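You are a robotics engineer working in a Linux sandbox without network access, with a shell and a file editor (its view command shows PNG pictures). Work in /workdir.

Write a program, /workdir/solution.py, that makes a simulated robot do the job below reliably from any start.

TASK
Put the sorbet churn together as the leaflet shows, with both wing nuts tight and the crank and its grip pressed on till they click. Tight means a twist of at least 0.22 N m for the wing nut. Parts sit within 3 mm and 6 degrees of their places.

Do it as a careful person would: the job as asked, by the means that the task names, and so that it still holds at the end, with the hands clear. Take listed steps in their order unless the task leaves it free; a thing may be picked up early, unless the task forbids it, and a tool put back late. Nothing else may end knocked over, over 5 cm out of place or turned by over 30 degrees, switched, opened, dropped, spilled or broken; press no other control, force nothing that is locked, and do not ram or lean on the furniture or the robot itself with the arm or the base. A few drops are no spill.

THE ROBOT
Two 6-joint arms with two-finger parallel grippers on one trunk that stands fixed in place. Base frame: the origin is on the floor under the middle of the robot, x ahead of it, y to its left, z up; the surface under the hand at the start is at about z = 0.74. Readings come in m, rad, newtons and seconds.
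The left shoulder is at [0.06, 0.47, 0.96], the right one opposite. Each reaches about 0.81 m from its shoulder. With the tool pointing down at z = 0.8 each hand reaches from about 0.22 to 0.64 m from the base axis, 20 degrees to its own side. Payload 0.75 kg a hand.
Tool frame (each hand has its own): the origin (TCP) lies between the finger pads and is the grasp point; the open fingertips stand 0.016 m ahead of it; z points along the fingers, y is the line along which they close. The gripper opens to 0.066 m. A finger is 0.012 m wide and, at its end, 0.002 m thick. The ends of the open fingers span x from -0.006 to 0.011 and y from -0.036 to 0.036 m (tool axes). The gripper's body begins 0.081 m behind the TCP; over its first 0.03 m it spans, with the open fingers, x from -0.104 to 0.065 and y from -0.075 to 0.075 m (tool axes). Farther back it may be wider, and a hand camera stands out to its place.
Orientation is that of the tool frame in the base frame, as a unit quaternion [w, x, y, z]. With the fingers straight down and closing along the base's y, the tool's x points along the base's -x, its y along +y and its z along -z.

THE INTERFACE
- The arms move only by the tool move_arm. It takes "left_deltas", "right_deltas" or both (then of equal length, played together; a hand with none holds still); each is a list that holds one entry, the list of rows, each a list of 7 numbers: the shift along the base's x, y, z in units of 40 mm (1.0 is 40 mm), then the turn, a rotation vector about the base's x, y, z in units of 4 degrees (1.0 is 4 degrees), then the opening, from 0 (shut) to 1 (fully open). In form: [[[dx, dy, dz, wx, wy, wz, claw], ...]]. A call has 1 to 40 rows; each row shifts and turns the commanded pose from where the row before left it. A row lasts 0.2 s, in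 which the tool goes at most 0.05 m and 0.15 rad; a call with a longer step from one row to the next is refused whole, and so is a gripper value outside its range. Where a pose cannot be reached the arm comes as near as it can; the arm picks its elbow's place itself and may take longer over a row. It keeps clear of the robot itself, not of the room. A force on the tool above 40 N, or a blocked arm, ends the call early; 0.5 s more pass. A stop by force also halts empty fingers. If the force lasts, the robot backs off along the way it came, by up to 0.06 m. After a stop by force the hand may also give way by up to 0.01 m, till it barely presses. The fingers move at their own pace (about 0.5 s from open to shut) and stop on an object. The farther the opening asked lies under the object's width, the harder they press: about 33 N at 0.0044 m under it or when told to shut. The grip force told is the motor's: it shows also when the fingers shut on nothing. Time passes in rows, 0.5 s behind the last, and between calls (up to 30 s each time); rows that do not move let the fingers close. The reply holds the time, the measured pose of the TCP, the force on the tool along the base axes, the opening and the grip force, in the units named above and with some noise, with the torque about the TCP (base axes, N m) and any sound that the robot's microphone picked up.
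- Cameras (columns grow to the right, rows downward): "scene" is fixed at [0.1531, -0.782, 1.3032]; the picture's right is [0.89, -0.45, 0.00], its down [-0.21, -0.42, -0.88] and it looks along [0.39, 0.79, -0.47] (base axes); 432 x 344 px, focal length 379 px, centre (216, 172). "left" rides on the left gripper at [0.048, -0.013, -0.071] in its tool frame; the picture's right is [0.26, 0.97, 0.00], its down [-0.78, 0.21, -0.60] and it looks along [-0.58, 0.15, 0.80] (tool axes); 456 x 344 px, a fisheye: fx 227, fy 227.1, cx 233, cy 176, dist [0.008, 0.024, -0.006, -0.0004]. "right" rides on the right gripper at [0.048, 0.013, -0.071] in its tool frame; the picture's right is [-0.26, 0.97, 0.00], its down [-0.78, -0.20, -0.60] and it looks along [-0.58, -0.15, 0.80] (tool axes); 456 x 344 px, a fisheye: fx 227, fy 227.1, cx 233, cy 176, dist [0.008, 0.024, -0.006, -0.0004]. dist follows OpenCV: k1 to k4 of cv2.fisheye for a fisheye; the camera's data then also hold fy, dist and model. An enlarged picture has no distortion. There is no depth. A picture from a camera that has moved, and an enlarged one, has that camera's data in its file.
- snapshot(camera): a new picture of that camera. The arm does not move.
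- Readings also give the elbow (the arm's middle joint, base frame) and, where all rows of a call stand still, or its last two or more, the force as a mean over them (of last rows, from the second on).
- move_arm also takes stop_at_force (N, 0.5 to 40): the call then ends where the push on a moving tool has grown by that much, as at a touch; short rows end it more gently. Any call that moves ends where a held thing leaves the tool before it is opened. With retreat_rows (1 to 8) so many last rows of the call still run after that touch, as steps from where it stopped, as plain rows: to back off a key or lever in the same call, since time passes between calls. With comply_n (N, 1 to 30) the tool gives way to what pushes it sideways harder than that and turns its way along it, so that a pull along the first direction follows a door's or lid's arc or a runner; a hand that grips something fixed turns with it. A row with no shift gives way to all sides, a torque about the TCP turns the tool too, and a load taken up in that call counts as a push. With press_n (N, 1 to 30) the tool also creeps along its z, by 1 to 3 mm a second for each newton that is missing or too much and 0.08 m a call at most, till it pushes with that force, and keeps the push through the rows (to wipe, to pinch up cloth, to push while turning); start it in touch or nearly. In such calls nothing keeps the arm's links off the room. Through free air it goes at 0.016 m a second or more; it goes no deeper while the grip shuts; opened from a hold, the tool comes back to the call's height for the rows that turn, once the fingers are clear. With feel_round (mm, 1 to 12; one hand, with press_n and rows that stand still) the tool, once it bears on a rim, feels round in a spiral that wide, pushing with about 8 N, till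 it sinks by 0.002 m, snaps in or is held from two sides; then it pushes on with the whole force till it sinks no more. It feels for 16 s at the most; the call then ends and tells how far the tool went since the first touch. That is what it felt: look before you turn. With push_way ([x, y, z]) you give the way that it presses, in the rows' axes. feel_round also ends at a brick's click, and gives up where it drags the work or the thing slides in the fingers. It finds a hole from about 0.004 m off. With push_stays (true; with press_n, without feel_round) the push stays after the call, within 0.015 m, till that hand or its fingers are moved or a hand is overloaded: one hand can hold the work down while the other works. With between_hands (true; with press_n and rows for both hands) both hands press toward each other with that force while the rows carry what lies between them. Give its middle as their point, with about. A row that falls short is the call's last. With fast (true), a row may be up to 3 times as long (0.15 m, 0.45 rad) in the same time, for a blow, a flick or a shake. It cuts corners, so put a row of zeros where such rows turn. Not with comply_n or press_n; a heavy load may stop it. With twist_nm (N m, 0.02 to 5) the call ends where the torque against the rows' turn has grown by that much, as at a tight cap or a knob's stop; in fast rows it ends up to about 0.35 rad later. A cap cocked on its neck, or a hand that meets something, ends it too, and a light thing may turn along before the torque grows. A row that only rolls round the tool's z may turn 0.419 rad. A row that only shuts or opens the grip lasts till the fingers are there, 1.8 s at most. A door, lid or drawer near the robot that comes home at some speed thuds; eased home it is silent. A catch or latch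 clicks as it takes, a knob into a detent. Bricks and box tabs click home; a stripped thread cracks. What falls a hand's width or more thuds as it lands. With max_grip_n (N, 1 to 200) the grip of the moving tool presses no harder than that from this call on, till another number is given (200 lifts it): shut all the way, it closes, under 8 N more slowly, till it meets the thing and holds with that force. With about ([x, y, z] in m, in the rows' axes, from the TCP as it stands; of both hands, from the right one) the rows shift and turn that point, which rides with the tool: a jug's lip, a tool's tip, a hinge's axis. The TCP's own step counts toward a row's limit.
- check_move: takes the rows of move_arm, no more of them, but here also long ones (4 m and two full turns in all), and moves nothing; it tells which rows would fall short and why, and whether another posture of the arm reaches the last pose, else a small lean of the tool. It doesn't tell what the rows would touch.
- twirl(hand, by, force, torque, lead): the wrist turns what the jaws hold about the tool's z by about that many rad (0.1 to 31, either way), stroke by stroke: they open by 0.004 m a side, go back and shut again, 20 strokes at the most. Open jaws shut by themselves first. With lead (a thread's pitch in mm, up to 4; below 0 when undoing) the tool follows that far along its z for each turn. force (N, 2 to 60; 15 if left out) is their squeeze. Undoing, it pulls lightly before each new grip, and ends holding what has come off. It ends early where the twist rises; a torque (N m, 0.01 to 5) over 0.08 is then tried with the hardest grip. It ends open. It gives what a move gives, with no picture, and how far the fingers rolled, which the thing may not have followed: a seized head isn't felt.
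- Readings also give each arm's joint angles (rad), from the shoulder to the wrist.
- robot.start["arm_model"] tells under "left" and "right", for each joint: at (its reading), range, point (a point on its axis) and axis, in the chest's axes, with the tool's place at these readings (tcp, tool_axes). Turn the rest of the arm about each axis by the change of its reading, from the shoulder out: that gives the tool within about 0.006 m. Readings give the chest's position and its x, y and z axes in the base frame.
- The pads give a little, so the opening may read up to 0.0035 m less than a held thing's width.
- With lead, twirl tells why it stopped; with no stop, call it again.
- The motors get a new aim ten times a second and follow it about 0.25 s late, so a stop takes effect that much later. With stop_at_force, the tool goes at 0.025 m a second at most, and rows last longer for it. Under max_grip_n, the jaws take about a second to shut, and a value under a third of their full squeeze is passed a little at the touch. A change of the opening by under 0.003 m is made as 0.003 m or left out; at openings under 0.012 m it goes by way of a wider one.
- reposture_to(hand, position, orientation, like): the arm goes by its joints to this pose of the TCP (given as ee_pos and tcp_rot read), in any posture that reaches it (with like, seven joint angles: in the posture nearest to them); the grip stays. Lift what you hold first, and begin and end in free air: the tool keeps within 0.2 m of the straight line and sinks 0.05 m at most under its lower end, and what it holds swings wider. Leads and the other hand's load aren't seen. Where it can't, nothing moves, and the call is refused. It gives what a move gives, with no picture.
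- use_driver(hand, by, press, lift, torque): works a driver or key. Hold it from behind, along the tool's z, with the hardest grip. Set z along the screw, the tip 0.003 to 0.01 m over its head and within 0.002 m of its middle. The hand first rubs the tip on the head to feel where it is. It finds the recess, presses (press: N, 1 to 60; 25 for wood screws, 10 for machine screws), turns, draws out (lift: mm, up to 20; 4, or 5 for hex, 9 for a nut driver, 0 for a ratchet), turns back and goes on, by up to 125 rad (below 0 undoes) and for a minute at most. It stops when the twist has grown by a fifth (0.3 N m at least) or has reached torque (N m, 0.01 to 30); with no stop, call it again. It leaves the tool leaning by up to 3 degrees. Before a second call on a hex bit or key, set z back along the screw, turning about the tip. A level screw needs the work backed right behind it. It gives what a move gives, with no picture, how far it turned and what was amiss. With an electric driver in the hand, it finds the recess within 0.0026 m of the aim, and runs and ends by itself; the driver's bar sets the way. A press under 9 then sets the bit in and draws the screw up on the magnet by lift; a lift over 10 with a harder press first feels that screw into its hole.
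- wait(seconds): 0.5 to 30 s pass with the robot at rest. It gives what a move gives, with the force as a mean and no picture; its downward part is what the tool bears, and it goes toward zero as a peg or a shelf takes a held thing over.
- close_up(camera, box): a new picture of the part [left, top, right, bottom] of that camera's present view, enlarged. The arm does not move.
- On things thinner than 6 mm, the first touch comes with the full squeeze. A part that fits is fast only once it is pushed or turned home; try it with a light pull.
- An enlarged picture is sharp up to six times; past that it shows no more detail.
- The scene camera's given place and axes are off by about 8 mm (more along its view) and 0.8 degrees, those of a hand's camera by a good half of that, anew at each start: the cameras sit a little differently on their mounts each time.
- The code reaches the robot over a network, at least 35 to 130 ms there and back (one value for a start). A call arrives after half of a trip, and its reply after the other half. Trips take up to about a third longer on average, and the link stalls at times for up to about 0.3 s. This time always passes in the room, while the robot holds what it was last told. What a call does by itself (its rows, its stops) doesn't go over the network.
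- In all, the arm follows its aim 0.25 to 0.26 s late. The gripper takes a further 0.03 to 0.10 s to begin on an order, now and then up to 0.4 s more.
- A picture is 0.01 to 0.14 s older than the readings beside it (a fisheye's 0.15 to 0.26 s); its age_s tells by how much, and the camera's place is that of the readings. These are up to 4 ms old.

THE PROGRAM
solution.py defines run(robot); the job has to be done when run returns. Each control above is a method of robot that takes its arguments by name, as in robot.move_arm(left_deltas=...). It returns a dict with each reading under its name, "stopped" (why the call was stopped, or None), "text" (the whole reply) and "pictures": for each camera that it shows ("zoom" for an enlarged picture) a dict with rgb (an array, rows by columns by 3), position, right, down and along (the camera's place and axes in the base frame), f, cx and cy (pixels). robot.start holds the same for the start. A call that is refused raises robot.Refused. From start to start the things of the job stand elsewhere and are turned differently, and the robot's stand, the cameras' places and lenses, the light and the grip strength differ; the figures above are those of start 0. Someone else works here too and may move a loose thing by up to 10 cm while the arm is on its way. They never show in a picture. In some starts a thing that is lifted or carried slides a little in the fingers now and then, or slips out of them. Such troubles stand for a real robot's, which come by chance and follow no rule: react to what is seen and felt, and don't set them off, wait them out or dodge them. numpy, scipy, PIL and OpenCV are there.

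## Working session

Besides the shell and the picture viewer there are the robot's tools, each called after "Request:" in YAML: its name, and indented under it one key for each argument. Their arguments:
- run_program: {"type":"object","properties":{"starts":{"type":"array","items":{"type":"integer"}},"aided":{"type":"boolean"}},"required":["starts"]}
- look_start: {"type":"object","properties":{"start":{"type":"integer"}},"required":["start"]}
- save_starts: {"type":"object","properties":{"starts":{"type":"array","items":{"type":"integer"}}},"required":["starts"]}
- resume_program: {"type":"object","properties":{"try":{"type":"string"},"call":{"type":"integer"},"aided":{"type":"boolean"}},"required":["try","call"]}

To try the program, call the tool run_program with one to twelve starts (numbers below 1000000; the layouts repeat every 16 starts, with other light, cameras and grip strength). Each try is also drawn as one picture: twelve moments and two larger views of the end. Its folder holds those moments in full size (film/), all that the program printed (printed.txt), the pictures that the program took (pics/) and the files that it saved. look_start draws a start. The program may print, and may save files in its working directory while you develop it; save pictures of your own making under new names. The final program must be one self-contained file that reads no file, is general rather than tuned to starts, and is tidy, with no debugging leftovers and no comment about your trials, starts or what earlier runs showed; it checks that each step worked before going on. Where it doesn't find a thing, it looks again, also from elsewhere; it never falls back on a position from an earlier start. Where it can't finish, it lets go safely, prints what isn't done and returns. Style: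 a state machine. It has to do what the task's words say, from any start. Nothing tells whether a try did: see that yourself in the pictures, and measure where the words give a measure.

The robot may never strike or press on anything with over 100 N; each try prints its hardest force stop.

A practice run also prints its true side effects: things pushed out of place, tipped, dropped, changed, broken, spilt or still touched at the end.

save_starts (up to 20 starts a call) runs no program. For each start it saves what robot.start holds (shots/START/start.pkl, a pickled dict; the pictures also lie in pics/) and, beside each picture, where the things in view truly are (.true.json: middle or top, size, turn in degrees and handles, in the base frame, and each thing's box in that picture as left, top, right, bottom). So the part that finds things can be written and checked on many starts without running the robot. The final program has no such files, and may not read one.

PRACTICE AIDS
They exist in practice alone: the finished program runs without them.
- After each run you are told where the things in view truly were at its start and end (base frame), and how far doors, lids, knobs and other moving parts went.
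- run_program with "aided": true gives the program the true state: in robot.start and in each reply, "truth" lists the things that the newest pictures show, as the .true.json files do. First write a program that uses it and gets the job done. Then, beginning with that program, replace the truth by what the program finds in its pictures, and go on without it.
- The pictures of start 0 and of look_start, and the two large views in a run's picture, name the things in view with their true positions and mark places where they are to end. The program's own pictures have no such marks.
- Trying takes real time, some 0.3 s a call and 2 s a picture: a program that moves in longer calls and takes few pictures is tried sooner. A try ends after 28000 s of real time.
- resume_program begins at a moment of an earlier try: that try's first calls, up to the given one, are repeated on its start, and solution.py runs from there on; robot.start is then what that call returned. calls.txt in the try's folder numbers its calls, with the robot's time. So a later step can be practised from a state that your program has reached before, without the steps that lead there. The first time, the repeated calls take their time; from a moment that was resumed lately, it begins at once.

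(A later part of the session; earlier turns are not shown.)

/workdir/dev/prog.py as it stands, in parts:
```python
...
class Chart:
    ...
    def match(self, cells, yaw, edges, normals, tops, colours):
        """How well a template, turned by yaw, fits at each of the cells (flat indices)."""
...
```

```bash
cd /workdir; cat dev/packs.py | head -30; ls runs/051_start77; grep -h "heard" runs/051_start*/log.txt | grep -o "heard: [a-z ]*" | sort | uniq -c
```

```text
import re,glob,sys,numpy as np
rows=[]
for f in sorted(glob.glob('runs/04[45]_start*/log.txt') if len(sys.argv)<2 else glob.glob(f'runs/{sys.argv[1]}_start*/log.txt')):
    L=open(f).read().split('\n')
    for i,l in enumerate(L):
        m=re.match(r"  CHECK (pack) miss\[(.*?)\] mid\[(.*?)\] tub\[(.*?)\] y(\S+) truth(\[.*?\)\])(\[.*\])",l)
        if not m: continue
        miss,mid,tub=[np.array(m[k].split(),float) for k in(2,3,4)]
        t,tt=eval(m[6]),eval(m[7])
        if not tt: continue
        d=(np.array(t[0][1])-tt[0][1])[:2]*1e3;ty=tt[0][2]
        a=np.degrees(np.arctan2(d[1],d[0]));k=round((a-ty-45)/90);s=np.radians(ty+45+90*k)
        R=np.array([[np.cos(s),np.sin(s)],[-np.sin(s),np.cos(s)]])
        tr=R@d-(62.5,0);ms=R@miss[:2];lean=R@np.radians([miss[4],-miss[3]])
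        ok='TROUBLE' not in L[i+1]
        rows.append((*tr,*ms,*lean,ok,miss[5],np.degrees(s)%360,(float(m[5])-ty+90)%180-90))
r=np.array(rows);np.set_printoptions(precision=2,suppress=True,linewidth=200)
ok=r[:,6]>0
print(len(r),ok.sum(),'tub yaw err',r[:,9].mean(),r[:,9].std())
for h in (0,50,74,100,125,150,180):
    e=r[:,2:4]+h*r[:,4:6]-r[:,:2];e[:,1]-=.1*r[:,7]*0
    print(h,e.mean(0),e.std(0))
e=r[:,2:4]+125*r[:,4:6]-r[:,:2]
for a in (0,90,180,270):
    k=abs((r[:,8]-a+180)%360-180)<45;print(a,k.sum(),e[k].mean(0),e[k].std(0),'true',r[k,:2].mean(0),r[k,:2].std(0))
print(np.sort(np.hypot(*r[ok,:2].T))[-20:])
calls.txt
ck
film
film.png
fits
log.txt
map.png
pics
printed.txt
solution.py
     22 heard: snap
```

```bash
cd /workdir; grep -h "CHECK pack\|CHECK can" runs/051_start76/log.txt | cut -c1-130; for f in runs/051_start*/log.txt; do python3 - $f <<'E'
import sys,re,numpy as np
L=open(sys.argv[1]).read().split('\n');out=[]
for i,l in enumerate(L):
    m=re.match(r"  CHECK (pack|can) miss\[(.*?)\]",l)
    if m:
        v=np.array(m[2].split(),float);nxt=[x for x in L[i+1:i+6] if x.startswith('== ') and not x.startswith('== choose')]
        out.append(f"{m[1][0]}{np.hypot(*v[:2]):.1f}"+('*' if nxt and 'adjust' in nxt[0] else ''))
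print(sys.argv[1][5:16],' '.join(out))
E
done
```

```text
  CHECK can miss[ 0.2  0.7 -0.5  0.3  0.2  0.1] mid[368.6 -98.8 820.3] tub[368.2 -99.2] y136.6 truth[][]
  CHECK pack miss[ 2.7  1.2 -0.3 -0.   0.   0.6] mid[ 372.6 -161.3  830.6] tub[368.2 -99.2] y136.6 truth[][]
  CHECK pack miss[ 0.1  0.8 -0.2 -0.   0.   0.4] mid[ 370.1 -161.7  830.8] tub[368.2 -99.2] y136.6 truth[][]
  CHECK pack miss[ 1.9  1.8 -0.7 -0.  -0.  -0.1] mid[306.8 -99.2 830.2] tub[368.2 -99.2] y136.6 truth[][]
  CHECK pack miss[-0.2  1.  -0.5  0.  -0.   1.4] mid[304.7 -99.9 830.5] tub[368.2 -99.2] y136.6 truth[][]
  CHECK pack miss[ 1.4  0.5  0.1 -0.  -0.  -0.3] mid[367.8 -35.4 831.1] tub[368.2 -99.2] y136.6 truth[][]
  CHECK pack miss[ 0.9 -2.9 -1.3 -0.   0.  -1.9] mid[ 432.4 -100.2  829.7] tub[368.2 -99.2] y136.6 truth[][]
  CHECK pack miss[ 1.2  2.8 -0.1 -0.   0.  -0.1] mid[432.7 -94.6 830.9] tub[368.2 -99.2] y136.6 truth[][]
  CHECK pack miss[ 1.3  0.8 -0.5 -0.   0.   0.9] mid[432.8 -96.7 830.4] tub[368.2 -99.2] y136.6 truth[][]
051_start76 c0.7 p3.0* p0.8 p2.6* p1.0 p1.5 p3.0* p3.0* p1.5
051_start77 c0.3 p2.0* p1.4 p0.7 p1.4 p1.7* p2.6* p2.9* p1.0
051_start78 c0.5 p1.5 p1.4 p1.3 p0.7
051_start79 c0.9 p1.9* p1.6 p2.1* p1.5 p1.6* p1.7 p1.2
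051_start80 c0.4 p1.2 p1.5 p1.8* p1.6 p0.9
051_start81 c0.6 p1.1 p2.1* p1.4 p1.0 p2.9* p1.8
051_start82 c0.7 p2.2* p0.4 p1.3 p1.3 p1.4
051_start83 c0.8 p1.1 p1.6* p0.8 p0.6 p1.3
051_start84 c0.8 p1.7* p3.3* p0.3 p0.5 p3.9* p0.5 p1.5
051_start85 c0.5 p2.5 p1.4* p0.5 p1.8* p1.1 p1.6* p1.0
051_start86 c0.6 p2.4* p2.3* p0.5 p0.8 p1.3 p0.4
051_start87 c1.2 p2.5* p2.1* p3.0* p3.1* p1.2 p3.3* p0.3 p0.5 p1.1
```

Request:
run_program:
  starts: [88,89,90,91,92,93,94,95,96,97,98,99]

```text
start 88: the program ran to its end; ended at 1388 s after 1098 calls; force stops 0; side effects: none; picture: runs/052_start88/film.png
truly, at the start (base frame, m): churn tub middle [0.485, 0.005, 0.839], turned -98.0 degrees; churn can middle [0.269, -0.181, 0.804], turned -36.0 degrees; cold pack middle [0.444, -0.292, 0.814], turned 78.0 degrees; cold pack middle [0.289, -0.047, 0.814], turned -87.0 degrees; cold pack middle [0.335, -0.353, 0.814], turned -7.0 degrees; cold pack middle [0.29, 0.064, 0.814], turned 15.0 degrees; dasher middle [0.52, 0.282, 0.747], turned -83.0 degrees; can lid middle [0.567, -0.244, 0.755], turned 129.0 degrees; churn bridge middle [0.395, 0.185, 0.749], turned -178.0 degrees; brass bush middle [0.346, -0.497, 0.751], turned -11.0 degrees; wing nut middle [0.581, -0.462, 0.751], turned -29.0 degrees; wing nut middle [0.506, -0.487, 0.751], turned 132.0 degrees; crank middle [0.497, -0.39, 0.758], turned -75.0 degrees; crank grip middle [0.378, -0.433, 0.753], turned -133.0 degrees; folded blue t-shirt middle [0.431, -0.655, 0.771], turned -89.0 degrees; folded blue t-shirt middle [0.43, -0.663, 0.75], turned -91.0 degrees
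truly, at the end (base frame, m): churn tub middle [0.37, -0.095, 0.839], turned -40.0 degrees; churn can middle [0.37, -0.095, 0.822], turned -31.0 degrees; cold pack middle [0.433, -0.09, 0.832], turned 95.0 degrees; cold pack middle [0.308, -0.1, 0.832], turned -84.0 degrees; cold pack middle [0.364, -0.033, 0.832], turned -176.0 degrees; cold pack middle [0.374, -0.157, 0.832], turned 5.0 degrees; dasher middle [0.37, -0.095, 0.861], turned 138.0 degrees; can lid middle [0.37, -0.095, 0.893], turned 148.0 degrees; churn bridge middle [0.37, -0.096, 0.921], turned 140.0 degrees; brass bush middle [0.37, -0.095, 0.925], turned 4.0 degrees; wing nut middle [0.285, -0.023, 0.935], turned 40.0 degrees; wing nut middle [0.455, -0.168, 0.935], turned -176.0 degrees; crank middle [0.346, -0.122, 0.962], turned -41.0 degrees; crank grip middle [0.321, -0.15, 0.981], turned 179.0 degrees; folded blue t-shirt middle [0.431, -0.655, 0.771], turned -89.0 degrees
The churn is put together.

start 89: the program ran to its end; ended at 1599 s after 1202 calls; force stops 0; side effects: none; picture: runs/052_start89/film.png
truly, at the start (base frame, m): churn tub middle [0.5, 0.11, 0.839], turned -81.0 degrees; churn can middle [0.331, -0.111, 0.804], turned -128.0 degrees; cold pack middle [0.471, -0.233, 0.814], turned -173.0 degrees; cold pack middle [0.313, 0.01, 0.814], turned -31.0 degrees; cold pack middle [0.327, -0.257, 0.814], turned 12.0 degrees; cold pack middle [0.318, 0.134, 0.814], turned -9.0 degrees; dasher middle [0.467, 0.372, 0.747], turned -82.0 degrees; can lid middle [0.489, -0.123, 0.755], turned -85.0 degrees; churn bridge middle [0.284, 0.305, 0.749], turned 83.0 degrees; brass bush middle [0.535, -0.303, 0.751], turned -83.0 degrees; wing nut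 middle [0.594, -0.394, 0.751], turned 52.0 degrees; wing nut middle [0.603, -0.332, 0.751], turned -84.0 degrees; crank middle [0.438, -0.338, 0.751], turned -80.0 degrees; crank grip middle [0.347, -0.352, 0.754], turned -172.0 degrees
truly, at the end (base frame, m): churn tub middle [0.366, -0.066, 0.839], turned -50.0 degrees; churn can middle [0.367, -0.067, 0.822], turned -88.0 degrees; cold pack middle [0.428, -0.072, 0.832], turned 85.0 degrees; cold pack middle [0.303, -0.06, 0.832], turned -97.0 degrees; cold pack middle [0.36, -0.127, 0.832], turned -5.0 degrees; cold pack middle [0.37, -0.005, 0.832], turned 175.0 degrees; dasher middle [0.366, -0.067, 0.861], turned 129.0 degrees; can lid middle [0.366, -0.067, 0.893], turned -93.0 degrees; churn bridge middle [0.365, -0.066, 0.921], turned -50.0 degrees; brass bush middle [0.365, -0.067, 0.925], turned 24.0 degrees; wing nut middle [0.438, -0.152, 0.935], turned 15.0 degrees; wing nut middle [0.294, 0.02, 0.935], turned -49.0 degrees; crank middle [0.337, -0.089, 0.962], turned -51.0 degrees; crank grip middle [0.308, -0.112, 0.981], turned -107.0 degrees
The churn is put together.

start 90: the program ran to its end; ended at 1630 s after 1254 calls; force stops 0; side effects: none; picture: runs/052_start90/film.png
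truly, at the start (base frame, m): churn tub middle [0.576, -0.04, 0.839], turned -173.0 degrees; churn can middle [0.39, -0.22, 0.804], turned 0.0 degrees; cold pack middle [0.507, -0.236, 0.814], turned -83.0 degrees; cold pack middle [0.346, 0.001, 0.814], turned 43.0 degrees; cold pack middle [0.378, -0.314, 0.814], turned -3.0 degrees; cold pack middle [0.314, -0.205, 0.814], turned 90.0 degrees; dasher middle [0.511, 0.242, 0.747], turned -87.0 degrees; can lid middle [0.638, -0.26, 0.755], turned 144.0 degrees; churn bridge middle [0.46, 0.125, 0.749], turned -178.0 degrees; brass bush middle [0.472, -0.475, 0.751], turned -59.0 degrees; wing nut middle [0.687, -0.405, 0.751], turned -58.0 degrees; wing nut middle [0.359, -0.394, 0.751], turned -105.0 degrees; crank middle [0.557, -0.426, 0.758], turned -90.0 degrees; crank grip middle [0.433, -0.381, 0.754], turned 168.0 degrees
truly, at the end (base frame, m): churn tub middle [0.379, -0.09, 0.839], turned 138.0 degrees; churn can middle [0.379, -0.09, 0.822], turned 33.0 degrees; cold pack middle [0.316, -0.093, 0.832], turned -87.0 degrees; cold pack middle [0.442, -0.086, 0.832], turned 95.0 degrees; cold pack middle [0.383, -0.152, 0.832], turned 4.0 degrees; cold pack middle [0.376, -0.026, 0.832], turned -176.0 degrees; dasher middle [0.379, -0.091, 0.861], turned 137.0 degrees; can lid middle [0.379, -0.091, 0.893], turned 178.0 degrees; churn bridge middle [0.379, -0.091, 0.921], turned 138.0 degrees; brass bush middle [0.379, -0.092, 0.925], turned 34.0 degrees; wing nut middle [0.295, -0.016, 0.935], turned -86.0 degrees; wing nut middle [0.462, -0.165, 0.935], turned -155.0 degrees; crank middle [0.355, -0.118, 0.962], turned -42.0 degrees; crank grip middle [0.33, -0.146, 0.981], turned -103.0 degrees
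The churn is put together.

start 91: the program ran to its end; ended at 1457 s after 1086 calls; force stops 0; side effects: none; picture: runs/052_start91/film.png
truly, at the start (base frame, m): churn tub middle [0.551, -0.045, 0.839], turned -98.0 degrees; churn can middle [0.345, -0.278, 0.804], turned 94.0 degrees; cold pack middle [0.464, -0.306, 0.814], turned -179.0 degrees; cold pack middle [0.377, -0.157, 0.814], turned 88.0 degrees; cold pack middle [0.387, -0.375, 0.814], turned -3.0 degrees; cold pack middle [0.349, -0.025, 0.814], turned 80.0 degrees; dasher middle [0.564, 0.274, 0.747], turned -70.0 degrees; can lid middle [0.633, -0.339, 0.755], turned 79.0 degrees; churn bridge middle [0.439, 0.147, 0.749], turned 177.0 degrees; brass bush middle [0.651, -0.432, 0.751], turned 159.0 degrees; wing nut middle [0.626, -0.527, 0.751], turned -86.0 degrees; wing nut middle [0.47, -0.546, 0.751], turned 72.0 degrees; crank middle [0.479, -0.473, 0.758], turned -83.0 degrees; crank grip middle [0.385, -0.446, 0.753], turned -167.0 degrees
truly, at the end (base frame, m): churn tub middle [0.369, -0.088, 0.839], turned -43.0 degrees; churn can middle [0.369, -0.087, 0.822], turned 111.0 degrees; cold pack middle [0.307, -0.091, 0.832], turned -87.0 degrees; cold pack middle [0.368, -0.025, 0.832], turned -178.0 degrees; cold pack middle [0.371, -0.15, 0.832], turned 3.0 degrees; cold pack middle [0.431, -0.085, 0.832], turned 94.0 degrees; dasher middle [0.368, -0.087, 0.861], turned 135.0 degrees; can lid middle [0.369, -0.087, 0.893], turned 111.0 degrees; churn bridge middle [0.369, -0.086, 0.921], turned 137.0 degrees; brass bush middle [0.368, -0.087, 0.925], turned 134.0 degrees; wing nut middle [0.287, -0.012, 0.935], turned 37.0 degrees; wing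 nut middle [0.451, -0.164, 0.935], turned 6.0 degrees; crank middle [0.343, -0.112, 0.962], turned -45.0 degrees; crank grip middle [0.317, -0.139, 0.981], turned -133.0 degrees
The churn is put together.

start 92: the program ran to its end; ended at 1715 s after 1290 calls; force stops 3, the hardest at 40 N; side effects: none; picture: runs/052_start92/film.png
truly, at the start (base frame, m): churn tub middle [0.448, 0.064, 0.839], turned -89.0 degrees; churn can middle [0.283, -0.183, 0.804], turned -13.0 degrees; cold pack middle [0.439, -0.291, 0.814], turned 174.0 degrees; cold pack middle [0.277, -0.005, 0.814], turned 167.0 degrees; cold pack middle [0.279, -0.272, 0.814], turned -1.0 degrees; cold pack middle [0.26, 0.145, 0.814], turned -121.0 degrees; dasher middle [0.439, 0.348, 0.747], turned -78.0 degrees; can lid middle [0.463, -0.149, 0.755], turned -17.0 degrees; churn bridge middle [0.38, 0.248, 0.749], turned 179.0 degrees; brass bush middle [0.329, -0.365, 0.751], turned 50.0 degrees; wing nut middle [0.543, -0.325, 0.751], turned -56.0 degrees; wing nut middle [0.25, -0.087, 0.751], turned -166.0 degrees; crank middle [0.424, -0.409, 0.751], turned -24.0 degrees; crank grip middle [0.534, -0.447, 0.753], turned -45.0 degrees
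truly, at the end (base frame, m): churn tub middle [0.369, -0.103, 0.839], turned -44.0 degrees; churn can middle [0.37, -0.103, 0.822], turned -12.0 degrees; cold pack middle [0.368, -0.04, 0.832], turned -179.0 degrees; cold pack middle [0.307, -0.103, 0.832], turned -89.0 degrees; cold pack middle [0.371, -0.167, 0.832], turned 0.0 degrees; cold pack middle [0.43, -0.102, 0.832], turned 90.0 degrees; dasher middle [0.369, -0.104, 0.861], turned -42.0 degrees; can lid middle [0.369, -0.104, 0.893], turned 45.0 degrees; churn bridge middle [0.369, -0.104, 0.921], turned -44.0 degrees; brass bush middle [0.369, -0.104, 0.925], turned 108.0 degrees; wing nut middle [0.449, -0.181, 0.935], turned 5.0 degrees; wing nut middle [0.289, -0.025, 0.935], turned -151.0 degrees; crank middle [0.344, -0.13, 0.962], turned -44.0 degrees; crank grip middle [0.317, -0.157, 0.981], turned 107.0 degrees; folded blue t-shirt middle [0.381, -0.605, 0.771], turned -89.0 degrees; folded blue t-shirt middle [0.38, -0.613, 0.75], turned -91.0 degrees
The churn is put together.

start 93: the program ran to its end; ended at 1708 s after 1221 calls; force stops 0; side effects: none; picture: runs/052_start93/film.png
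truly, at the start (base frame, m): churn tub middle [0.539, 0.152, 0.839], turned -84.0 degrees; churn can middle [0.379, -0.062, 0.804], turned 18.0 degrees; cold pack middle [0.617, -0.202, 0.814], turned 172.0 degrees; cold pack middle [0.354, 0.069, 0.814], turned 100.0 degrees; cold pack middle [0.378, -0.16, 0.814], turned 2.0 degrees; cold pack middle [0.374, 0.231, 0.814], turned 84.0 degrees; dasher middle [0.537, 0.477, 0.747], turned -113.0 degrees; can lid middle [0.618, -0.097, 0.755], turned 72.0 degrees; churn bridge middle [0.515, 0.346, 0.749], turned 179.0 degrees; brass bush middle [0.42, -0.239, 0.751], turned 167.0 degrees; wing nut middle [0.375, -0.308, 0.751], turned 99.0 degrees; wing nut middle [0.468, -0.334, 0.751], turned 179.0 degrees; crank middle [0.505, -0.263, 0.758], turned -84.0 degrees; crank grip middle [0.347, -0.245, 0.754], turned -152.0 degrees
truly, at the end (base frame, m): churn tub middle [0.373, -0.064, 0.839], turned -48.0 degrees; churn can middle [0.374, -0.064, 0.822], turned 75.0 degrees; cold pack middle [0.436, -0.067, 0.832], turned 88.0 degrees; cold pack middle [0.31, -0.061, 0.832], turned -93.0 degrees; cold pack middle [0.369, -0.127, 0.832], turned -3.0 degrees; cold pack middle [0.376, -0.002, 0.832], turned 177.0 degrees; dasher middle [0.374, -0.064, 0.861], turned 129.0 degrees; can lid middle [0.374, -0.063, 0.893], turned 82.0 degrees; churn bridge middle [0.373, -0.064, 0.921], turned 132.0 degrees; brass bush middle [0.374, -0.064, 0.925], turned -149.0 degrees; wing nut middle [0.297, 0.019, 0.935], turned 154.0 degrees; wing nut middle [0.448, -0.146, 0.935], turned -163.0 degrees; crank middle [0.347, -0.087, 0.962], turned -49.0 degrees; crank grip middle [0.319, -0.112, 0.981], turned -114.0 degrees
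The churn is put together.

start 94: the program ran to its end; ended at 1623 s after 1147 calls; force stops 1, the hardest at 40 N; side effects: none; picture: runs/052_start94/film.png
truly, at the start (base frame, m): churn tub middle [0.465, 0.032, 0.839], turned -99.0 degrees; churn can middle [0.272, -0.176, 0.804], turned 6.0 degrees; cold pack middle [0.408, -0.2, 0.814], turned -121.0 degrees; cold pack middle [0.266, -0.07, 0.814], turned -19.0 degrees; cold pack middle [0.28, -0.27, 0.814], turned 0.0 degrees; cold pack middle [0.267, 0.111, 0.814], turned 46.0 degrees; dasher middle [0.428, 0.373, 0.747], turned -63.0 degrees; can lid middle [0.531, -0.263, 0.755], turned 7.0 degrees; churn bridge middle [0.329, 0.244, 0.749], turned 180.0 degrees; brass bush middle [0.289, -0.4, 0.751], turned -90.0 degrees; wing nut middle [0.312, -0.343, 0.751], turned -7.0 degrees; wing nut middle [0.401, -0.444, 0.751], turned 105.0 degrees; crank middle [0.495, -0.411, 0.751], turned 15.0 degrees; crank grip middle [0.221, -0.349, 0.753], turned -178.0 degrees; sorbet churn leaflet middle [0.709, -0.217, 0.873], turned -93.0 degrees
truly, at the end (base frame, m): churn tub middle [0.376, -0.095, 0.839], turned -43.0 degrees; churn can middle [0.377, -0.096, 0.822], turned -8.0 degrees; cold pack middle [0.314, -0.097, 0.832], turned -88.0 degrees; cold pack middle [0.372, -0.034, 0.832], turned -178.0 degrees; cold pack middle [0.379, -0.157, 0.832], turned 2.0 degrees; cold pack middle [0.439, -0.092, 0.832], turned 93.0 degrees; dasher middle [0.376, -0.096, 0.861], turned -45.0 degrees; can lid middle [0.376, -0.095, 0.893], turned 24.0 degrees; churn bridge middle [0.376, -0.095, 0.921], turned -42.0 degrees; brass bush middle [0.376, -0.096, 0.925], turned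 -139.0 degrees; wing nut middle [0.294, -0.019, 0.935], turned 48.0 degrees; wing nut middle [0.458, -0.171, 0.935], turned -174.0 degrees; crank middle [0.351, -0.121, 0.962], turned -45.0 degrees; crank grip middle [0.324, -0.148, 0.981], turned -114.0 degrees; folded blue t-shirt middle [0.379, -0.607, 0.771], turned -90.0 degrees; folded blue t-shirt middle [0.38, -0.614, 0.75], turned -92.0 degrees
The churn is put together.

start 95: the program ran to its end; ended at 1773 s after 1341 calls; force stops 0; side effects: none; picture: runs/052_start95/film.png
truly, at the start (base frame, m): churn tub middle [0.464, -0.052, 0.839], turned 2.0 degrees; churn can middle [0.287, -0.224, 0.804], turned -5.0 degrees; cold pack middle [0.403, -0.321, 0.814], turned 169.0 degrees; cold pack middle [0.232, -0.079, 0.814], turned -75.0 degrees; cold pack middle [0.272, -0.329, 0.814], turned -15.0 degrees; cold pack middle [0.228, 0.1, 0.814], turned -100.0 degrees; dasher middle [0.374, 0.243, 0.747], turned -99.0 degrees; can lid middle [0.526, -0.311, 0.755], turned -92.0 degrees; churn bridge middle [0.427, 0.1, 0.749], turned -1.0 degrees; brass bush middle [0.555, -0.491, 0.751], turned -95.0 degrees; wing nut middle [0.346, -0.471, 0.751], turned 132.0 degrees; wing nut middle [0.271, -0.485, 0.751], turned 108.0 degrees; crank middle [0.469, -0.446, 0.751], turned 55.0 degrees; crank grip middle [0.227, -0.414, 0.753], turned -140.0 degrees
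truly, at the end (base frame, m): churn tub middle [0.385, -0.087, 0.839], turned -37.0 degrees; churn can middle [0.385, -0.087, 0.822], turned -25.0 degrees; cold pack middle [0.376, -0.026, 0.832], turned -173.0 degrees; cold pack middle [0.324, -0.097, 0.832], turned -81.0 degrees; cold pack middle [0.393, -0.149, 0.832], turned 7.0 degrees; cold pack middle [0.447, -0.079, 0.832], turned 99.0 degrees; dasher middle [0.385, -0.087, 0.861], turned -35.0 degrees; can lid middle [0.385, -0.088, 0.893], turned -54.0 degrees; churn bridge middle [0.385, -0.088, 0.921], turned -37.0 degrees; brass bush middle [0.385, -0.089, 0.925], turned -72.0 degrees; wing nut middle [0.295, -0.02, 0.935], turned -130.0 degrees; wing nut middle [0.474, -0.155, 0.935], turned -115.0 degrees; crank middle [0.364, -0.117, 0.962], turned -36.0 degrees; crank grip middle [0.342, -0.148, 0.981], turned 171.0 degrees; folded blue t-shirt middle [0.364, -0.645, 0.771], turned -98.0 degrees; folded blue t-shirt middle [0.373, -0.681, 0.75], turned -94.0 degrees
pick: the pack has slipped out of the fingers
adjust: something is in the way of the right hand
pick: the dasher is not where it was
The churn is put together.

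start 96: the program ran to its end; ended at 2875 s after 1880 calls; force stops 6, the hardest at 40 N; side effects: none; picture: runs/052_start96/film.png
truly, at the start (base frame, m): churn tub middle [0.607, 0.059, 0.839], turned -90.0 degrees; churn can middle [0.418, -0.118, 0.804], turned -3.0 degrees; cold pack middle [0.686, -0.181, 0.814], turned 107.0 degrees; cold pack middle [0.411, 0.018, 0.814], turned -108.0 degrees; cold pack middle [0.439, -0.211, 0.814], turned 5.0 degrees; cold pack middle [0.42, 0.164, 0.814], turned -138.0 degrees; dasher middle [0.588, 0.401, 0.747], turned -90.0 degrees; can lid middle [0.563, -0.135, 0.755], turned -84.0 degrees; churn bridge middle [0.532, 0.281, 0.749], turned -178.0 degrees; brass bush middle [0.583, -0.392, 0.751], turned -132.0 degrees; wing nut middle [0.672, -0.356, 0.751], turned -75.0 degrees; wing nut middle [0.38, -0.322, 0.751], turned 75.0 degrees; crank middle [0.584, -0.261, 0.751], turned -126.0 degrees; crank grip middle [0.472, -0.304, 0.754], turned -129.0 degrees
truly, at the end (base frame, m): churn tub middle [0.42, -0.105, 0.839], turned -48.0 degrees; churn can middle [0.42, -0.105, 0.822], turned 33.0 degrees; cold pack middle [0.483, -0.108, 0.832], turned 87.0 degrees; cold pack middle [0.358, -0.103, 0.832], turned -93.0 degrees; cold pack middle [0.416, -0.168, 0.832], turned -3.0 degrees; dasher middle [0.42, -0.104, 0.861], turned -4.0 degrees; can lid middle [0.42, -0.105, 0.893], turned -38.0 degrees; churn bridge middle [0.42, -0.104, 0.921], turned 132.0 degrees; brass bush middle [0.42, -0.103, 0.925], turned -134.0 degrees; wing nut middle [0.672, -0.356, 0.751], turned -75.0 degrees; wing nut middle [0.478, -0.175, 0.933], turned -128.0 degrees; crank middle [0.584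, -0.261, 0.751], turned -126.0 degrees; crank grip middle [0.472, -0.304, 0.754], turned -129.0 degrees
screw: the nut is not where it was
recover: the nut is not to be found
choose: the nut is not to be found
choose: the nut is not to be found
choose: the nut is not to be found
choose: the nut is not to be found
choose: the nut is not to be found
choose: the nut is not to be found
Not fitted: nut, nut, crank, grip

start 97: the program ran to its end; ended at 1691 s after 1221 calls; force stops 0; side effects: none; picture: runs/052_start97/film.png
truly, at the start (base frame, m): churn tub middle [0.615, 0.096, 0.839], turned -97.0 degrees; churn can middle [0.433, -0.121, 0.804], turned -3.0 degrees; cold pack middle [0.682, -0.253, 0.814], turned 9.0 degrees; cold pack middle [0.44, -0.005, 0.814], turned -134.0 degrees; cold pack middle [0.43, -0.22, 0.814], turned -15.0 degrees; cold pack middle [0.42, 0.134, 0.814], turned -41.0 degrees; dasher middle [0.595, 0.427, 0.747], turned -73.0 degrees; can lid middle [0.599, -0.126, 0.755], turned -145.0 degrees; churn bridge middle [0.511, 0.298, 0.749], turned -177.0 degrees; brass bush middle [0.459, -0.293, 0.751], turned -2.0 degrees; wing nut middle [0.693, -0.382, 0.751], turned -94.0 degrees; wing nut middle [0.389, -0.336, 0.751], turned -79.0 degrees; crank middle [0.544, -0.301, 0.758], turned -90.0 degrees; crank grip middle [0.608, -0.38, 0.753], turned -95.0 degrees
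truly, at the end (base frame, m): churn tub middle [0.433, -0.1, 0.839], turned -45.0 degrees; churn can middle [0.433, -0.101, 0.822], turned -49.0 degrees; cold pack middle [0.433, -0.038, 0.832], turned 180.0 degrees; cold pack middle [0.37, -0.101, 0.832], turned -90.0 degrees; cold pack middle [0.432, -0.163, 0.832], turned 0.0 degrees; cold pack middle [0.496, -0.102, 0.832], turned 90.0 degrees; dasher middle [0.433, -0.101, 0.861], turned -47.0 degrees; can lid middle [0.433, -0.101, 0.893], turned 104.0 degrees; churn bridge middle [0.432, -0.101, 0.921], turned 135.0 degrees; brass bush middle [0.432, -0.101, 0.925], turned 69.0 degrees; wing nut middle [0.354, -0.021, 0.935], turned 109.0 degrees; wing nut middle [0.511, -0.18, 0.935], turned 96.0 degrees; crank middle [0.406, -0.125, 0.962], turned -48.0 degrees; crank grip middle [0.378, -0.151, 0.981], turned -81.0 degrees
The churn is put together.

start 98: the program ran to its end; ended at 1698 s after 1241 calls; force stops 0; side effects: none; picture: runs/052_start98/film.png
truly, at the start (base frame, m): churn tub middle [0.518, 0.066, 0.839], turned -89.0 degrees; churn can middle [0.293, -0.095, 0.804], turned -162.0 degrees; cold pack middle [0.462, -0.13, 0.814], turned 93.0 degrees; cold pack middle [0.297, 0.035, 0.814], turned -94.0 degrees; cold pack middle [0.299, -0.192, 0.814], turned -5.0 degrees; cold pack middle [0.325, 0.171, 0.814], turned 135.0 degrees; dasher middle [0.511, 0.399, 0.747], turned -78.0 degrees; can lid middle [0.563, -0.179, 0.755], turned -173.0 degrees; churn bridge middle [0.482, 0.287, 0.749], turned -177.0 degrees; brass bush middle [0.361, -0.305, 0.751], turned -2.0 degrees; wing nut middle [0.487, -0.384, 0.751], turned -166.0 degrees; wing nut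 middle [0.551, -0.277, 0.751], turned 4.0 degrees; crank middle [0.478, -0.333, 0.751], turned 179.0 degrees; crank grip middle [0.618, -0.351, 0.754], turned -83.0 degrees; folded blue t-shirt middle [0.431, -0.555, 0.771], turned -89.0 degrees
truly, at the end (base frame, m): churn tub middle [0.379, -0.083, 0.839], turned -39.0 degrees; churn can middle [0.38, -0.084, 0.822], turned 158.0 degrees; cold pack middle [0.442, -0.077, 0.832], turned 96.0 degrees; cold pack middle [0.318, -0.09, 0.832], turned -84.0 degrees; cold pack middle [0.386, -0.146, 0.832], turned 5.0 degrees; cold pack middle [0.372, -0.022, 0.832], turned -174.0 degrees; dasher middle [0.38, -0.084, 0.861], turned -37.0 degrees; can lid middle [0.38, -0.084, 0.893], turned 162.0 degrees; churn bridge middle [0.379, -0.084, 0.921], turned 141.0 degrees; brass bush middle [0.379, -0.084, 0.925], turned 49.0 degrees; wing nut middle [0.466, -0.154, 0.935], turned -173.0 degrees; wing nut middle [0.293, -0.012, 0.935], turned 16.0 degrees; crank middle [0.357, -0.111, 0.962], turned -39.0 degrees; crank grip middle [0.333, -0.141, 0.981], turned -180.0 degrees
screw: the right arm stopped: stopped in row 1 (right hand): the held thing left the tool; the commanded pose is now the measured one
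set_down: the grip is not where it was
The churn is put together.

start 99: the program ran to its end; ended at 1608 s after 1169 calls; force stops 0; side effects: none; picture: runs/052_start99/film.png
truly, at the start (base frame, m): churn tub middle [0.568, -0.032, 0.839], turned -86.0 degrees; churn can middle [0.388, -0.216, 0.804], turned -6.0 degrees; cold pack middle [0.552, -0.325, 0.814], turned 178.0 degrees; cold pack middle [0.378, -0.097, 0.814], turned 71.0 degrees; cold pack middle [0.386, -0.326, 0.814], turned 16.0 degrees; cold pack middle [0.338, 0.14, 0.814], turned -104.0 degrees; dasher middle [0.564, 0.314, 0.747], turned -117.0 degrees; can lid middle [0.555, -0.235, 0.755], turned -86.0 degrees; churn bridge middle [0.531, 0.186, 0.749], turned -179.0 degrees; brass bush middle [0.68, -0.354, 0.751], turned 119.0 degrees; wing nut middle [0.365, -0.422, 0.751], turned -112.0 degrees; wing nut middle [0.466, -0.48, 0.751], turned 33.0 degrees; crank middle [0.584, -0.411, 0.751], turned -28.0 degrees; crank grip middle [0.704, -0.425, 0.754], turned -11.0 degrees; folded blue t-shirt middle [0.481, -0.655, 0.771], turned -89.0 degrees; folded blue t-shirt middle [0.48, -0.663, 0.75], turned -91.0 degrees
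truly, at the end (base frame, m): churn tub middle [0.377, -0.093, 0.839], turned -41.0 degrees; churn can middle [0.377, -0.093, 0.822], turned 2.0 degrees; cold pack middle [0.314, -0.096, 0.832], turned -86.0 degrees; cold pack middle [0.38, -0.155, 0.832], turned 4.0 degrees; cold pack middle [0.373, -0.031, 0.832], turned -177.0 degrees; dasher middle [0.376, -0.094, 0.861], turned 140.0 degrees; can lid middle [0.377, -0.094, 0.893], turned -67.0 degrees; churn bridge middle [0.377, -0.094, 0.921], turned 139.0 degrees; brass bush middle [0.376, -0.094, 0.925], turned -173.0 degrees; wing nut middle [0.293, -0.019, 0.935], turned -151.0 degrees; wing nut middle [0.46, -0.167, 0.935], turned 4.0 degrees; crank middle [0.353, -0.12, 0.962], turned -42.0 degrees; crank grip middle [0.328, -0.149, 0.981], turned -24.0 degrees
pick: the can is not where it was
pick: the pack has slipped out of the fingers
The churn is put together.
```

```bash
cd /workdir; n=$(grep -n "^== pick nut" runs/052_start96/log.txt | tail -1 | cut -d: -f1); sed -n "$n,$((n+190))p" runs/052_start96/log.txt | grep -v "^     miss" | sed "s/\['stops so far[^]]*\]//" | awk '/^  fit/{n++; if(n>3) next} !/^  fit/{n=0} {print}' | cut -c1-190 | grep -v "wait r" | head -90
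```

```text
== pick nut right cost0.1 lean0/0 [ 376.1 -323.6]->[ 491.7 -190.5] #851 cpu160
#852 t1166 move r  n19 d[ -41.3 -224.7 -205.3] p[ 374.9 -325.4  813.6] F[2.9, 1.8, 2.3] T0.06 q-0.98 gap36.0 
  fit632 #854 nut q0.53 d[ 1.7  0.5  0.7 -0.   0.1  1. ] sd[0.2 0.2 0.6 0.4 0.4 0.2] at[ 377.8 -323.1  740.7] y74.7
#855 t1168 move r  n2 d[  6.5   5.8 -16.9] p[ 379.5 -321.9  797. ] F[-4.4, -2.6, 4.1] T-0.07 q-0.95 gap36.0 
#856 t1170 move r  n2 d[  0.2  -0.8 -18.8] p[ 379.1 -322.6  777.5] F[-5.7, -3.3, 4.1] T-0.07 q-0.95 gap36.0 
#857 t1170 move r  n1 d[ -1.4  -1.8 -11.3] p[ 379.8 -322.3  768. ] F[-0.9, 0.0, 4.6] T0.1 q-0.96 gap36.0 
#858 t1171 move r  n1 d[-0.7  0.8 -7.8] p[ 381.  -321.7  759.7] F[2.2, -0.1, 4.4] T-0.08 q-0.95 gap36.0 
#859 t1172 move r  n1 d[-0.9 -0.3  2.7] p[ 379.7 -322.1  759.7] F[2.7, 1.0, -1.1] T-0.05 q-0.95 gap36.0 
#860 t1173 move r  n1 d[0. 0. 0.] p[ 379.3 -322.6  759.3] F[0.9, -1.4, 0.0] T-0.08 q-0.94 gap18.9 
#861 t1175 move r  n6 d[ 5.4  2.9 62.9] p[ 380.4 -321.4  814.7] F[0.9, -0.8, -8.4] T0.0 q-0.95 gap18.9 
  fit633 #863 nut q0.58 d[ 0.1 -0.5  1.2  0.5  0.4 -0.6] sd[0.2 0.3 0.4 0.6 0.5 0.2] at[ 378.7 -322.5  797.2] y74.0
== insert #863 cpu160
#864 t1180 move r  n14 d[111.3 131.  146.3] p[ 494.9 -189.5  963.8] F[-13.1, -9.3, -3.6] T0.0 q-1.04 gap18.9 
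#865 t1182 move r  n8 d[0. 0. 0.] p[ 496.7 -188.9  964.7] F[-16.1, -10.2, -4.5] T0.02 q1.85 gap18.9 
#866 t1184 move r  n8 d[0. 0. 0.] p[ 496.5 -187.7  961.8] F[-9.3, -6.4, -3.7] T0.02 q-1.03 gap18.9 
  fit634 #868 whole q0.25 d[ 2.   2.2  2.5 -0.1  0.1 -0. ] sd[0.4 0.3 0.3 0.1 0.2 0.1] at[ 419.4 -106.1  742.6] y131.5
  fit635 #868 whole q0.23 d[ 1.9  2.7  2.1 -0.1  0.2 -0.2] sd[0.4 0.3 0.3 0.1 0.2 0.1] at[ 419.3 -105.5  742.1] y131.3
  fit636 #869 whole q0.41 d[ 2.7 -0.3 -5.5  0.4  0.1  0.5] sd[0.4 0.9 0.5 0.1 0.1 0.1] at[ 420.1 -108.5  734.5] y132.0
#870 t1188 move r  n2 d[-2.3  0.2 21.2] p[ 495.6 -188.2  974.1] F[19.0, 10.5, 3.7] T-0.01 q-1.04 gap18.9 
#871 t1189 move r  n1 d[  0.8   0.5 -26. ] p[ 496.3 -188.2  963.7] F[-1.3, -1.3, 2.7] T-0.02 q-1.04 gap18.9 
  fit638 #873 whole q0.26 d[ 2.4  2.6  1.7  0.1 -0.1  0.1] sd[0.4 0.4 0.4 0.1 0.2 0.1] at[ 419.8 -105.6  741.7] y131.7
  fit639 #873 whole q0.23 d[ 2.3  2.8  1.5 -0.1  0.1 -0.3] sd[0.4 0.3 0.3 0.1 0.1 0.1] at[ 419.7 -105.5  741.5] y131.3
  fit640 #874 whole q0.41 d[ 2.5  0.3 -5.6  0.4  0.2  0.5] sd[0.4 0.9 0.5 0.1 0.1 0.1] at[ 419.9 -108.   734.5] y132.0
#875 t1193 move r  n1 d[ 0.   2.3 24.1] p[ 495.  -185.3  973. ] F[17.1, 11.6, 2.0] T0.04 q-1.03 gap18.9 
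#876 t1194 move r  n1 d[  2.8  -1.5 -19.6] p[ 496.9 -186.4  968.9] F[0.0, 0.6, 5.0] T-0.01 q-1.03 gap18.9 
#877 t1195 move r  n1 d[-2.5  1.2 -4. ] p[ 495.5 -186.6  962.8] F[-9.4, -5.7, -1.8] T0.05 q-1.03 gap18.9 
#878 t1196 move r  n1 d[-0.5  0.6 13.9] p[ 495.1 -186.7  962.7] F[7.4, 4.0, -2.2] T0.02 q-1.03 gap18.9 
#879 t1197 move r  n1 d[ 0.2 -0.8 -0. ] p[ 495.5 -185.5  963.2] F[16.1, 11.1, 0.7] T-0.04 q-1.03 gap18.9 
#880 t1198 move r  n1 d[ 0.6 -0.8  2.4] p[ 495.7 -185.2  965.8] F[18.3, 11.6, 1.9] T-0.01 q-1.02 gap18.9 
  fit642 #882 whole q0.22 d[ 1.3  3.2  2.  -0.1  0.4 -0.5] sd[0.4 0.3 0.3 0.1 0.2 0.1] at[ 418.7 -105.1  742. ] y131.0
  fit643 #882 whole q0.22 d[ 0.8  4.8  2.1  0.4  0.6 -0.3] sd[0.4 0.3 0.3 0.1 0.1 0.1] at[ 418.2 -103.4  742.1] y131.2
  fit644 #883 whole q0.43 d[ 2.4 -0.1 -6.1  0.4  0.2  0.5] sd[0.4 0.8 0.5 0.1 0.1 0.1] at[ 419.7 -108.3  733.9] y132.0
#884 t1202 move r  n1 d[ -1.1   5.3 -17.7] p[ 494.5 -183.6  959.9] F[-14.1, -10.3, -5.4] T0.01 q-1.01 gap18.9 
#885 t1203 move r  n1 d[-0.3  1.5  2.3] p[ 493.8 -181.2  962. ] F[-14.0, -10.1, -4.2] T0.03 q-1.01 gap18.9 
#886 t1204 move r  n1 d[ 1.  -2.1  0.3] p[ 493.8 -181.8  962.2] F[-13.9, -9.8, -3.9] T0.01 q-1.01 gap18.9 
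#887 t1204 move r  n1 d[-1.  -1.4 -0. ] p[ 494.1 -182.6  956.2] F[11.4, 8.1, 4.5] T0.01 q-1.01 gap18.9 
#888 t1205 move r  n1 d[0.1 0.4 6.3] p[ 493.5 -182.4  956.9] F[15.8, 12.3, 1.2] T-0.01 q-1.01 gap18.9 
== screw #888 cpu168
#889 t1207 move r {'press_n': 3, 'push_way': [0, 0, -1]} n5 d[0. 0. 0.] p[ 494.7 -182.4  956.4] F[12.7, 8.9, 8.8] T0.02 q-1.01 gap18.9 
#890 t1210 move r {'twist_nm': 0.15, 'press_n': 3, 'push_way': [0, 0, -1]} n11 d[0. 0. 0.] p[ 495.3 -184.4  956.4] F[3.0, 2.4, 5.8] T0.02 q2.12 gap18.9 
#891 t1211 move r  n2 d[0.  0.  3.5] p[ 495.3 -184.3  956.4] F[-0.3, 0.2, 0.6] T0.04 q2.12 gap18.9 
#892 t1212 move r  n1 d[0. 0. 0.] p[ 493.7 -184.4  956.7] F[-11.7, -7.7, -2.8] T0.0 q2.13 gap51.9 
  fit652 #894 nut q0.20 d[-1.   2.1  1.8 -0.  -0.1 -1.9] sd[0.1 0.3 0.8 0.5 0.4 0.4] at[ 494.3 -177.4  938.5] y-95.1
  fit653 #894 nut q0.16 d[ -1.2  -2.8  -0.7   0.1   0.2 -17.1] sd[0.1 0.5 1.  0.5 0.4 0.4] at[ 494.  -182.2  936. ] y-95.2
  fit654 #894 nut q0.08 d[ -1.4  -3.8   2.2   0.1  -0.1 -19. ] sd[0.2 0.5 0.9 0.5 0.5 1.1] at[ 493.8 -183.2  938.9] y-82.1
  TROUBLE screw the nut is not where it was
== recover #894 cpu169
#895 t1216 move r  n6 d[ 1.9  1.1 40.4] p[ 496.7 -182.3  997.5] F[-15.4, -9.9, -5.9] T0.03 q2.13 gap51.9 
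#896 t1217 move r  n1 d[-5.5 -3.9 29. ] p[ 492.8 -184.8 1013.2] F[4.3, 1.9, -5.6] T0.01 q2.12 gap51.9 
#897 t1222 move l  n19 d[-197.2  513.6   18.9] p[ 192.5  684.9 1147.1] F[5.5, 6.8, 5.3] T-0.06 q0.02 gap65.7 
#898 t1225 move r  n13 d[-129.8    2.9   56. ] p[ 363.3 -182.  1081. ] F[9.8, 6.4, 4.2] T0.13 q0.77 gap51.9 
#899 t1226 move r  n1 d[0. 0. 0.] p[ 363.  -182.1 1080.8] F[10.0, 6.3, 4.5] T0.11 q0.77 gap66.0 
  fit664 #901 whole q0.48 d[-0.1  1.5  0.5 -0.   0.1  0.1] sd[0.4 0.4 0.4 0.2 0.1 0.2] at[ 417.3 -106.7  740.5] y131.6
  fit665 #901 whole q0.46 d[-0.1 -0.5  0.4 -0.   0.   4.1] sd[0.4 0.4 0.4 0.2 0.1 0.2] at[ 417.3 -106.8  740.4] y131.6
  fit666 #901 whole q0.19 d[-3.5 -0.6  0.5 -0.   0.  -1.7] sd[0.5 0.6 0.6 0.2 0.2 0.3] at[424.2 -98.1 699.3] y125.8
#903 t1238 move l  n19 d[ 201.4 -516.9  -38.4] p[ 391.5  171.  1104.7] F[-10.6, 5.4, -3.5] T-0.22 q-0.21 gap65.7 
#904 t1240 move r  n6 d[105.5 -77.6  -9.5] p[ 466.  -261.2 1074.2] F[-11.0, -1.6, -5.0] T-0.19 q0.75 gap66.0 
  fit677 #906 whole q0.37 d[ 0.3  1.4  2.9 -0.   0.1 -0. ] sd[0.3 0.3 0.3 0.1 0.1 0.1] at[ 417.7 -105.3  743.7] y131.6
  fit678 #906 whole q0.37 d[ 0.3  1.5  2.9 -0.   0.1 -0.1] sd[0.3 0.3 0.3 0.1 0.1 0.1] at[ 417.7 -105.2  743.7] y131.6
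  fit679 #908 whole q0.41 d[ 1.2 -2.5 -1.1 -0.2 -0.1  0.3] sd[0.4 0.7 0.4 0.1 0.1 0.1] at[ 418.6 -109.2  739.7] y131.9
  fit680 #908 nut q0.11 d[ 1.7 -0.6  3.2 -0.5  0.4  5.8] sd[0.3 0.3 0.2 0.7 0.9 0.5] at[ 494.1 -190.3  927.7] y-87.2
  fit681 #908 nut q0.11 d[ 1.7 -0.6  3.2 -0.5  0.4  5.8] sd[0.3 0.3 0.2 0.7 0.9 0.5] at[ 494.1 -190.3  927.7] y-87.2
#909 t1254 move l  n19 d[-202.9  515.7   41.8] p[ 191.9  684.4 1150.4] F[5.6, 7.9, 6.3] T-0.06 q0.02 gap65.7 
#910 t1256 move r  n7 d[ 17.9   6.6 -78.5] p[ 482.9 -255.6  996.4] F[-11.2, -4.5, -3.6] T-0.13 q1.27 gap66.0 
#913 t1259 move r  n5 d[14.9 79.2  0.4] p[ 495.9 -176.7  995.8] F[-9.7, -5.1, -1.3] T0.08 q1.22 gap66.0 
#916 t1262 move r  n6 d[-39.1 -98.2   9.6] p[ 462.3 -271.2 1000.3] F[12.4, 4.8, -0.3] T-0.12 q1.49 gap66.0 
#919 t1266 move r  n8 d[ 37.1 196.3 -58.4] p[495.5 -79.1 944.9] F[-11.6, -9.2, -1.0] T0.13 q1.49 gap66.0 
  fit727 #921 nut q0.10 d[ 2.7  1.9  0.  -0.   0.  -1.1] sd[0.8 0.8 0.7 0.2 0.2 3.2] at[492.9 -21.9 740. ] y105.4
  fit728 #921 nut q0.00 d[0. 0. 0. 0. 0. 0.] sd[ 8.   8.   0.7  0.2  0.2 10. ] at[485.8 -52.  749.9] y-62.5
  fit729 #921 nut q0.00 d[0. 0. 0. 0. 0. 0.] sd[ 8.   8.   0.7  0.2  0.2 10. ] at[510.7 -43.6 749.9] y117.5
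#922 t1271 move r  n11 d[  69.6 -207.   -17.4] p[ 565.8 -285.1  932.8] F[2.2, 0.3, 4.7] T0.18 q1.11 gap66.0 
  fit731 #924 nut q0.09 d[ 4.1  1.3  0.  -0.   0.   2.1] sd[0.8 1.1 0.7 0.2 0.2 1.2] at[ 596.4 -268.5  740. ] y49.5
  fit732 #924 nut q0.17 d[-2.7 -2.2  0.  -0.  -0.  -0.3] sd[0.2 0.3 0.7 0.2 0.2 0.8] at[ 619.9 -240.1  749.9] y60.5
  fit733 #924 nut q0.10 d[ 0.2 -7.6  0.  -0.  -0.  -1.2] sd[1.5 1.8 0.7 0.2 0.2 2. ] at[ 602.1 -229.3  749.9] y-120.4
#925 t1276 move r  n13 d[-111.8  236.7   37.5] p[454.  -46.8 968.2] F[0.8, 1.0, 4.9] T0.07 q2.14 gap66.0 
  fit735 #927 nut q0.00 d[0. 0. 0. 0. 0. 0.] sd[ 8.   8.   0.7  0.2  0.2 10. ] at[466.2 -21.8 740. ] y130.2
  fit736 #927 nut q0.00 d[-1.1 -0.9 -0.   0.  -0.  -0.8] sd[4.1 2.1 0.7 0.2 0.2 9.3] at[485.9 -22.5 749.9] y166.5
  fit737 #927 nut q0.00 d[0. 0. 0. 0. 0. 0.] sd[ 8.   8.   0.7  0.2  0.2 10. ] at[477.4 -46.  749.9] y-12.7
#928 t1280 move r  n6 d[ 20.9 -18.3   6.6] p[474.4 -64.4 959.8] F[14.1, 11.8, 0.3] T0.14 q2.50 gap66.0 
```

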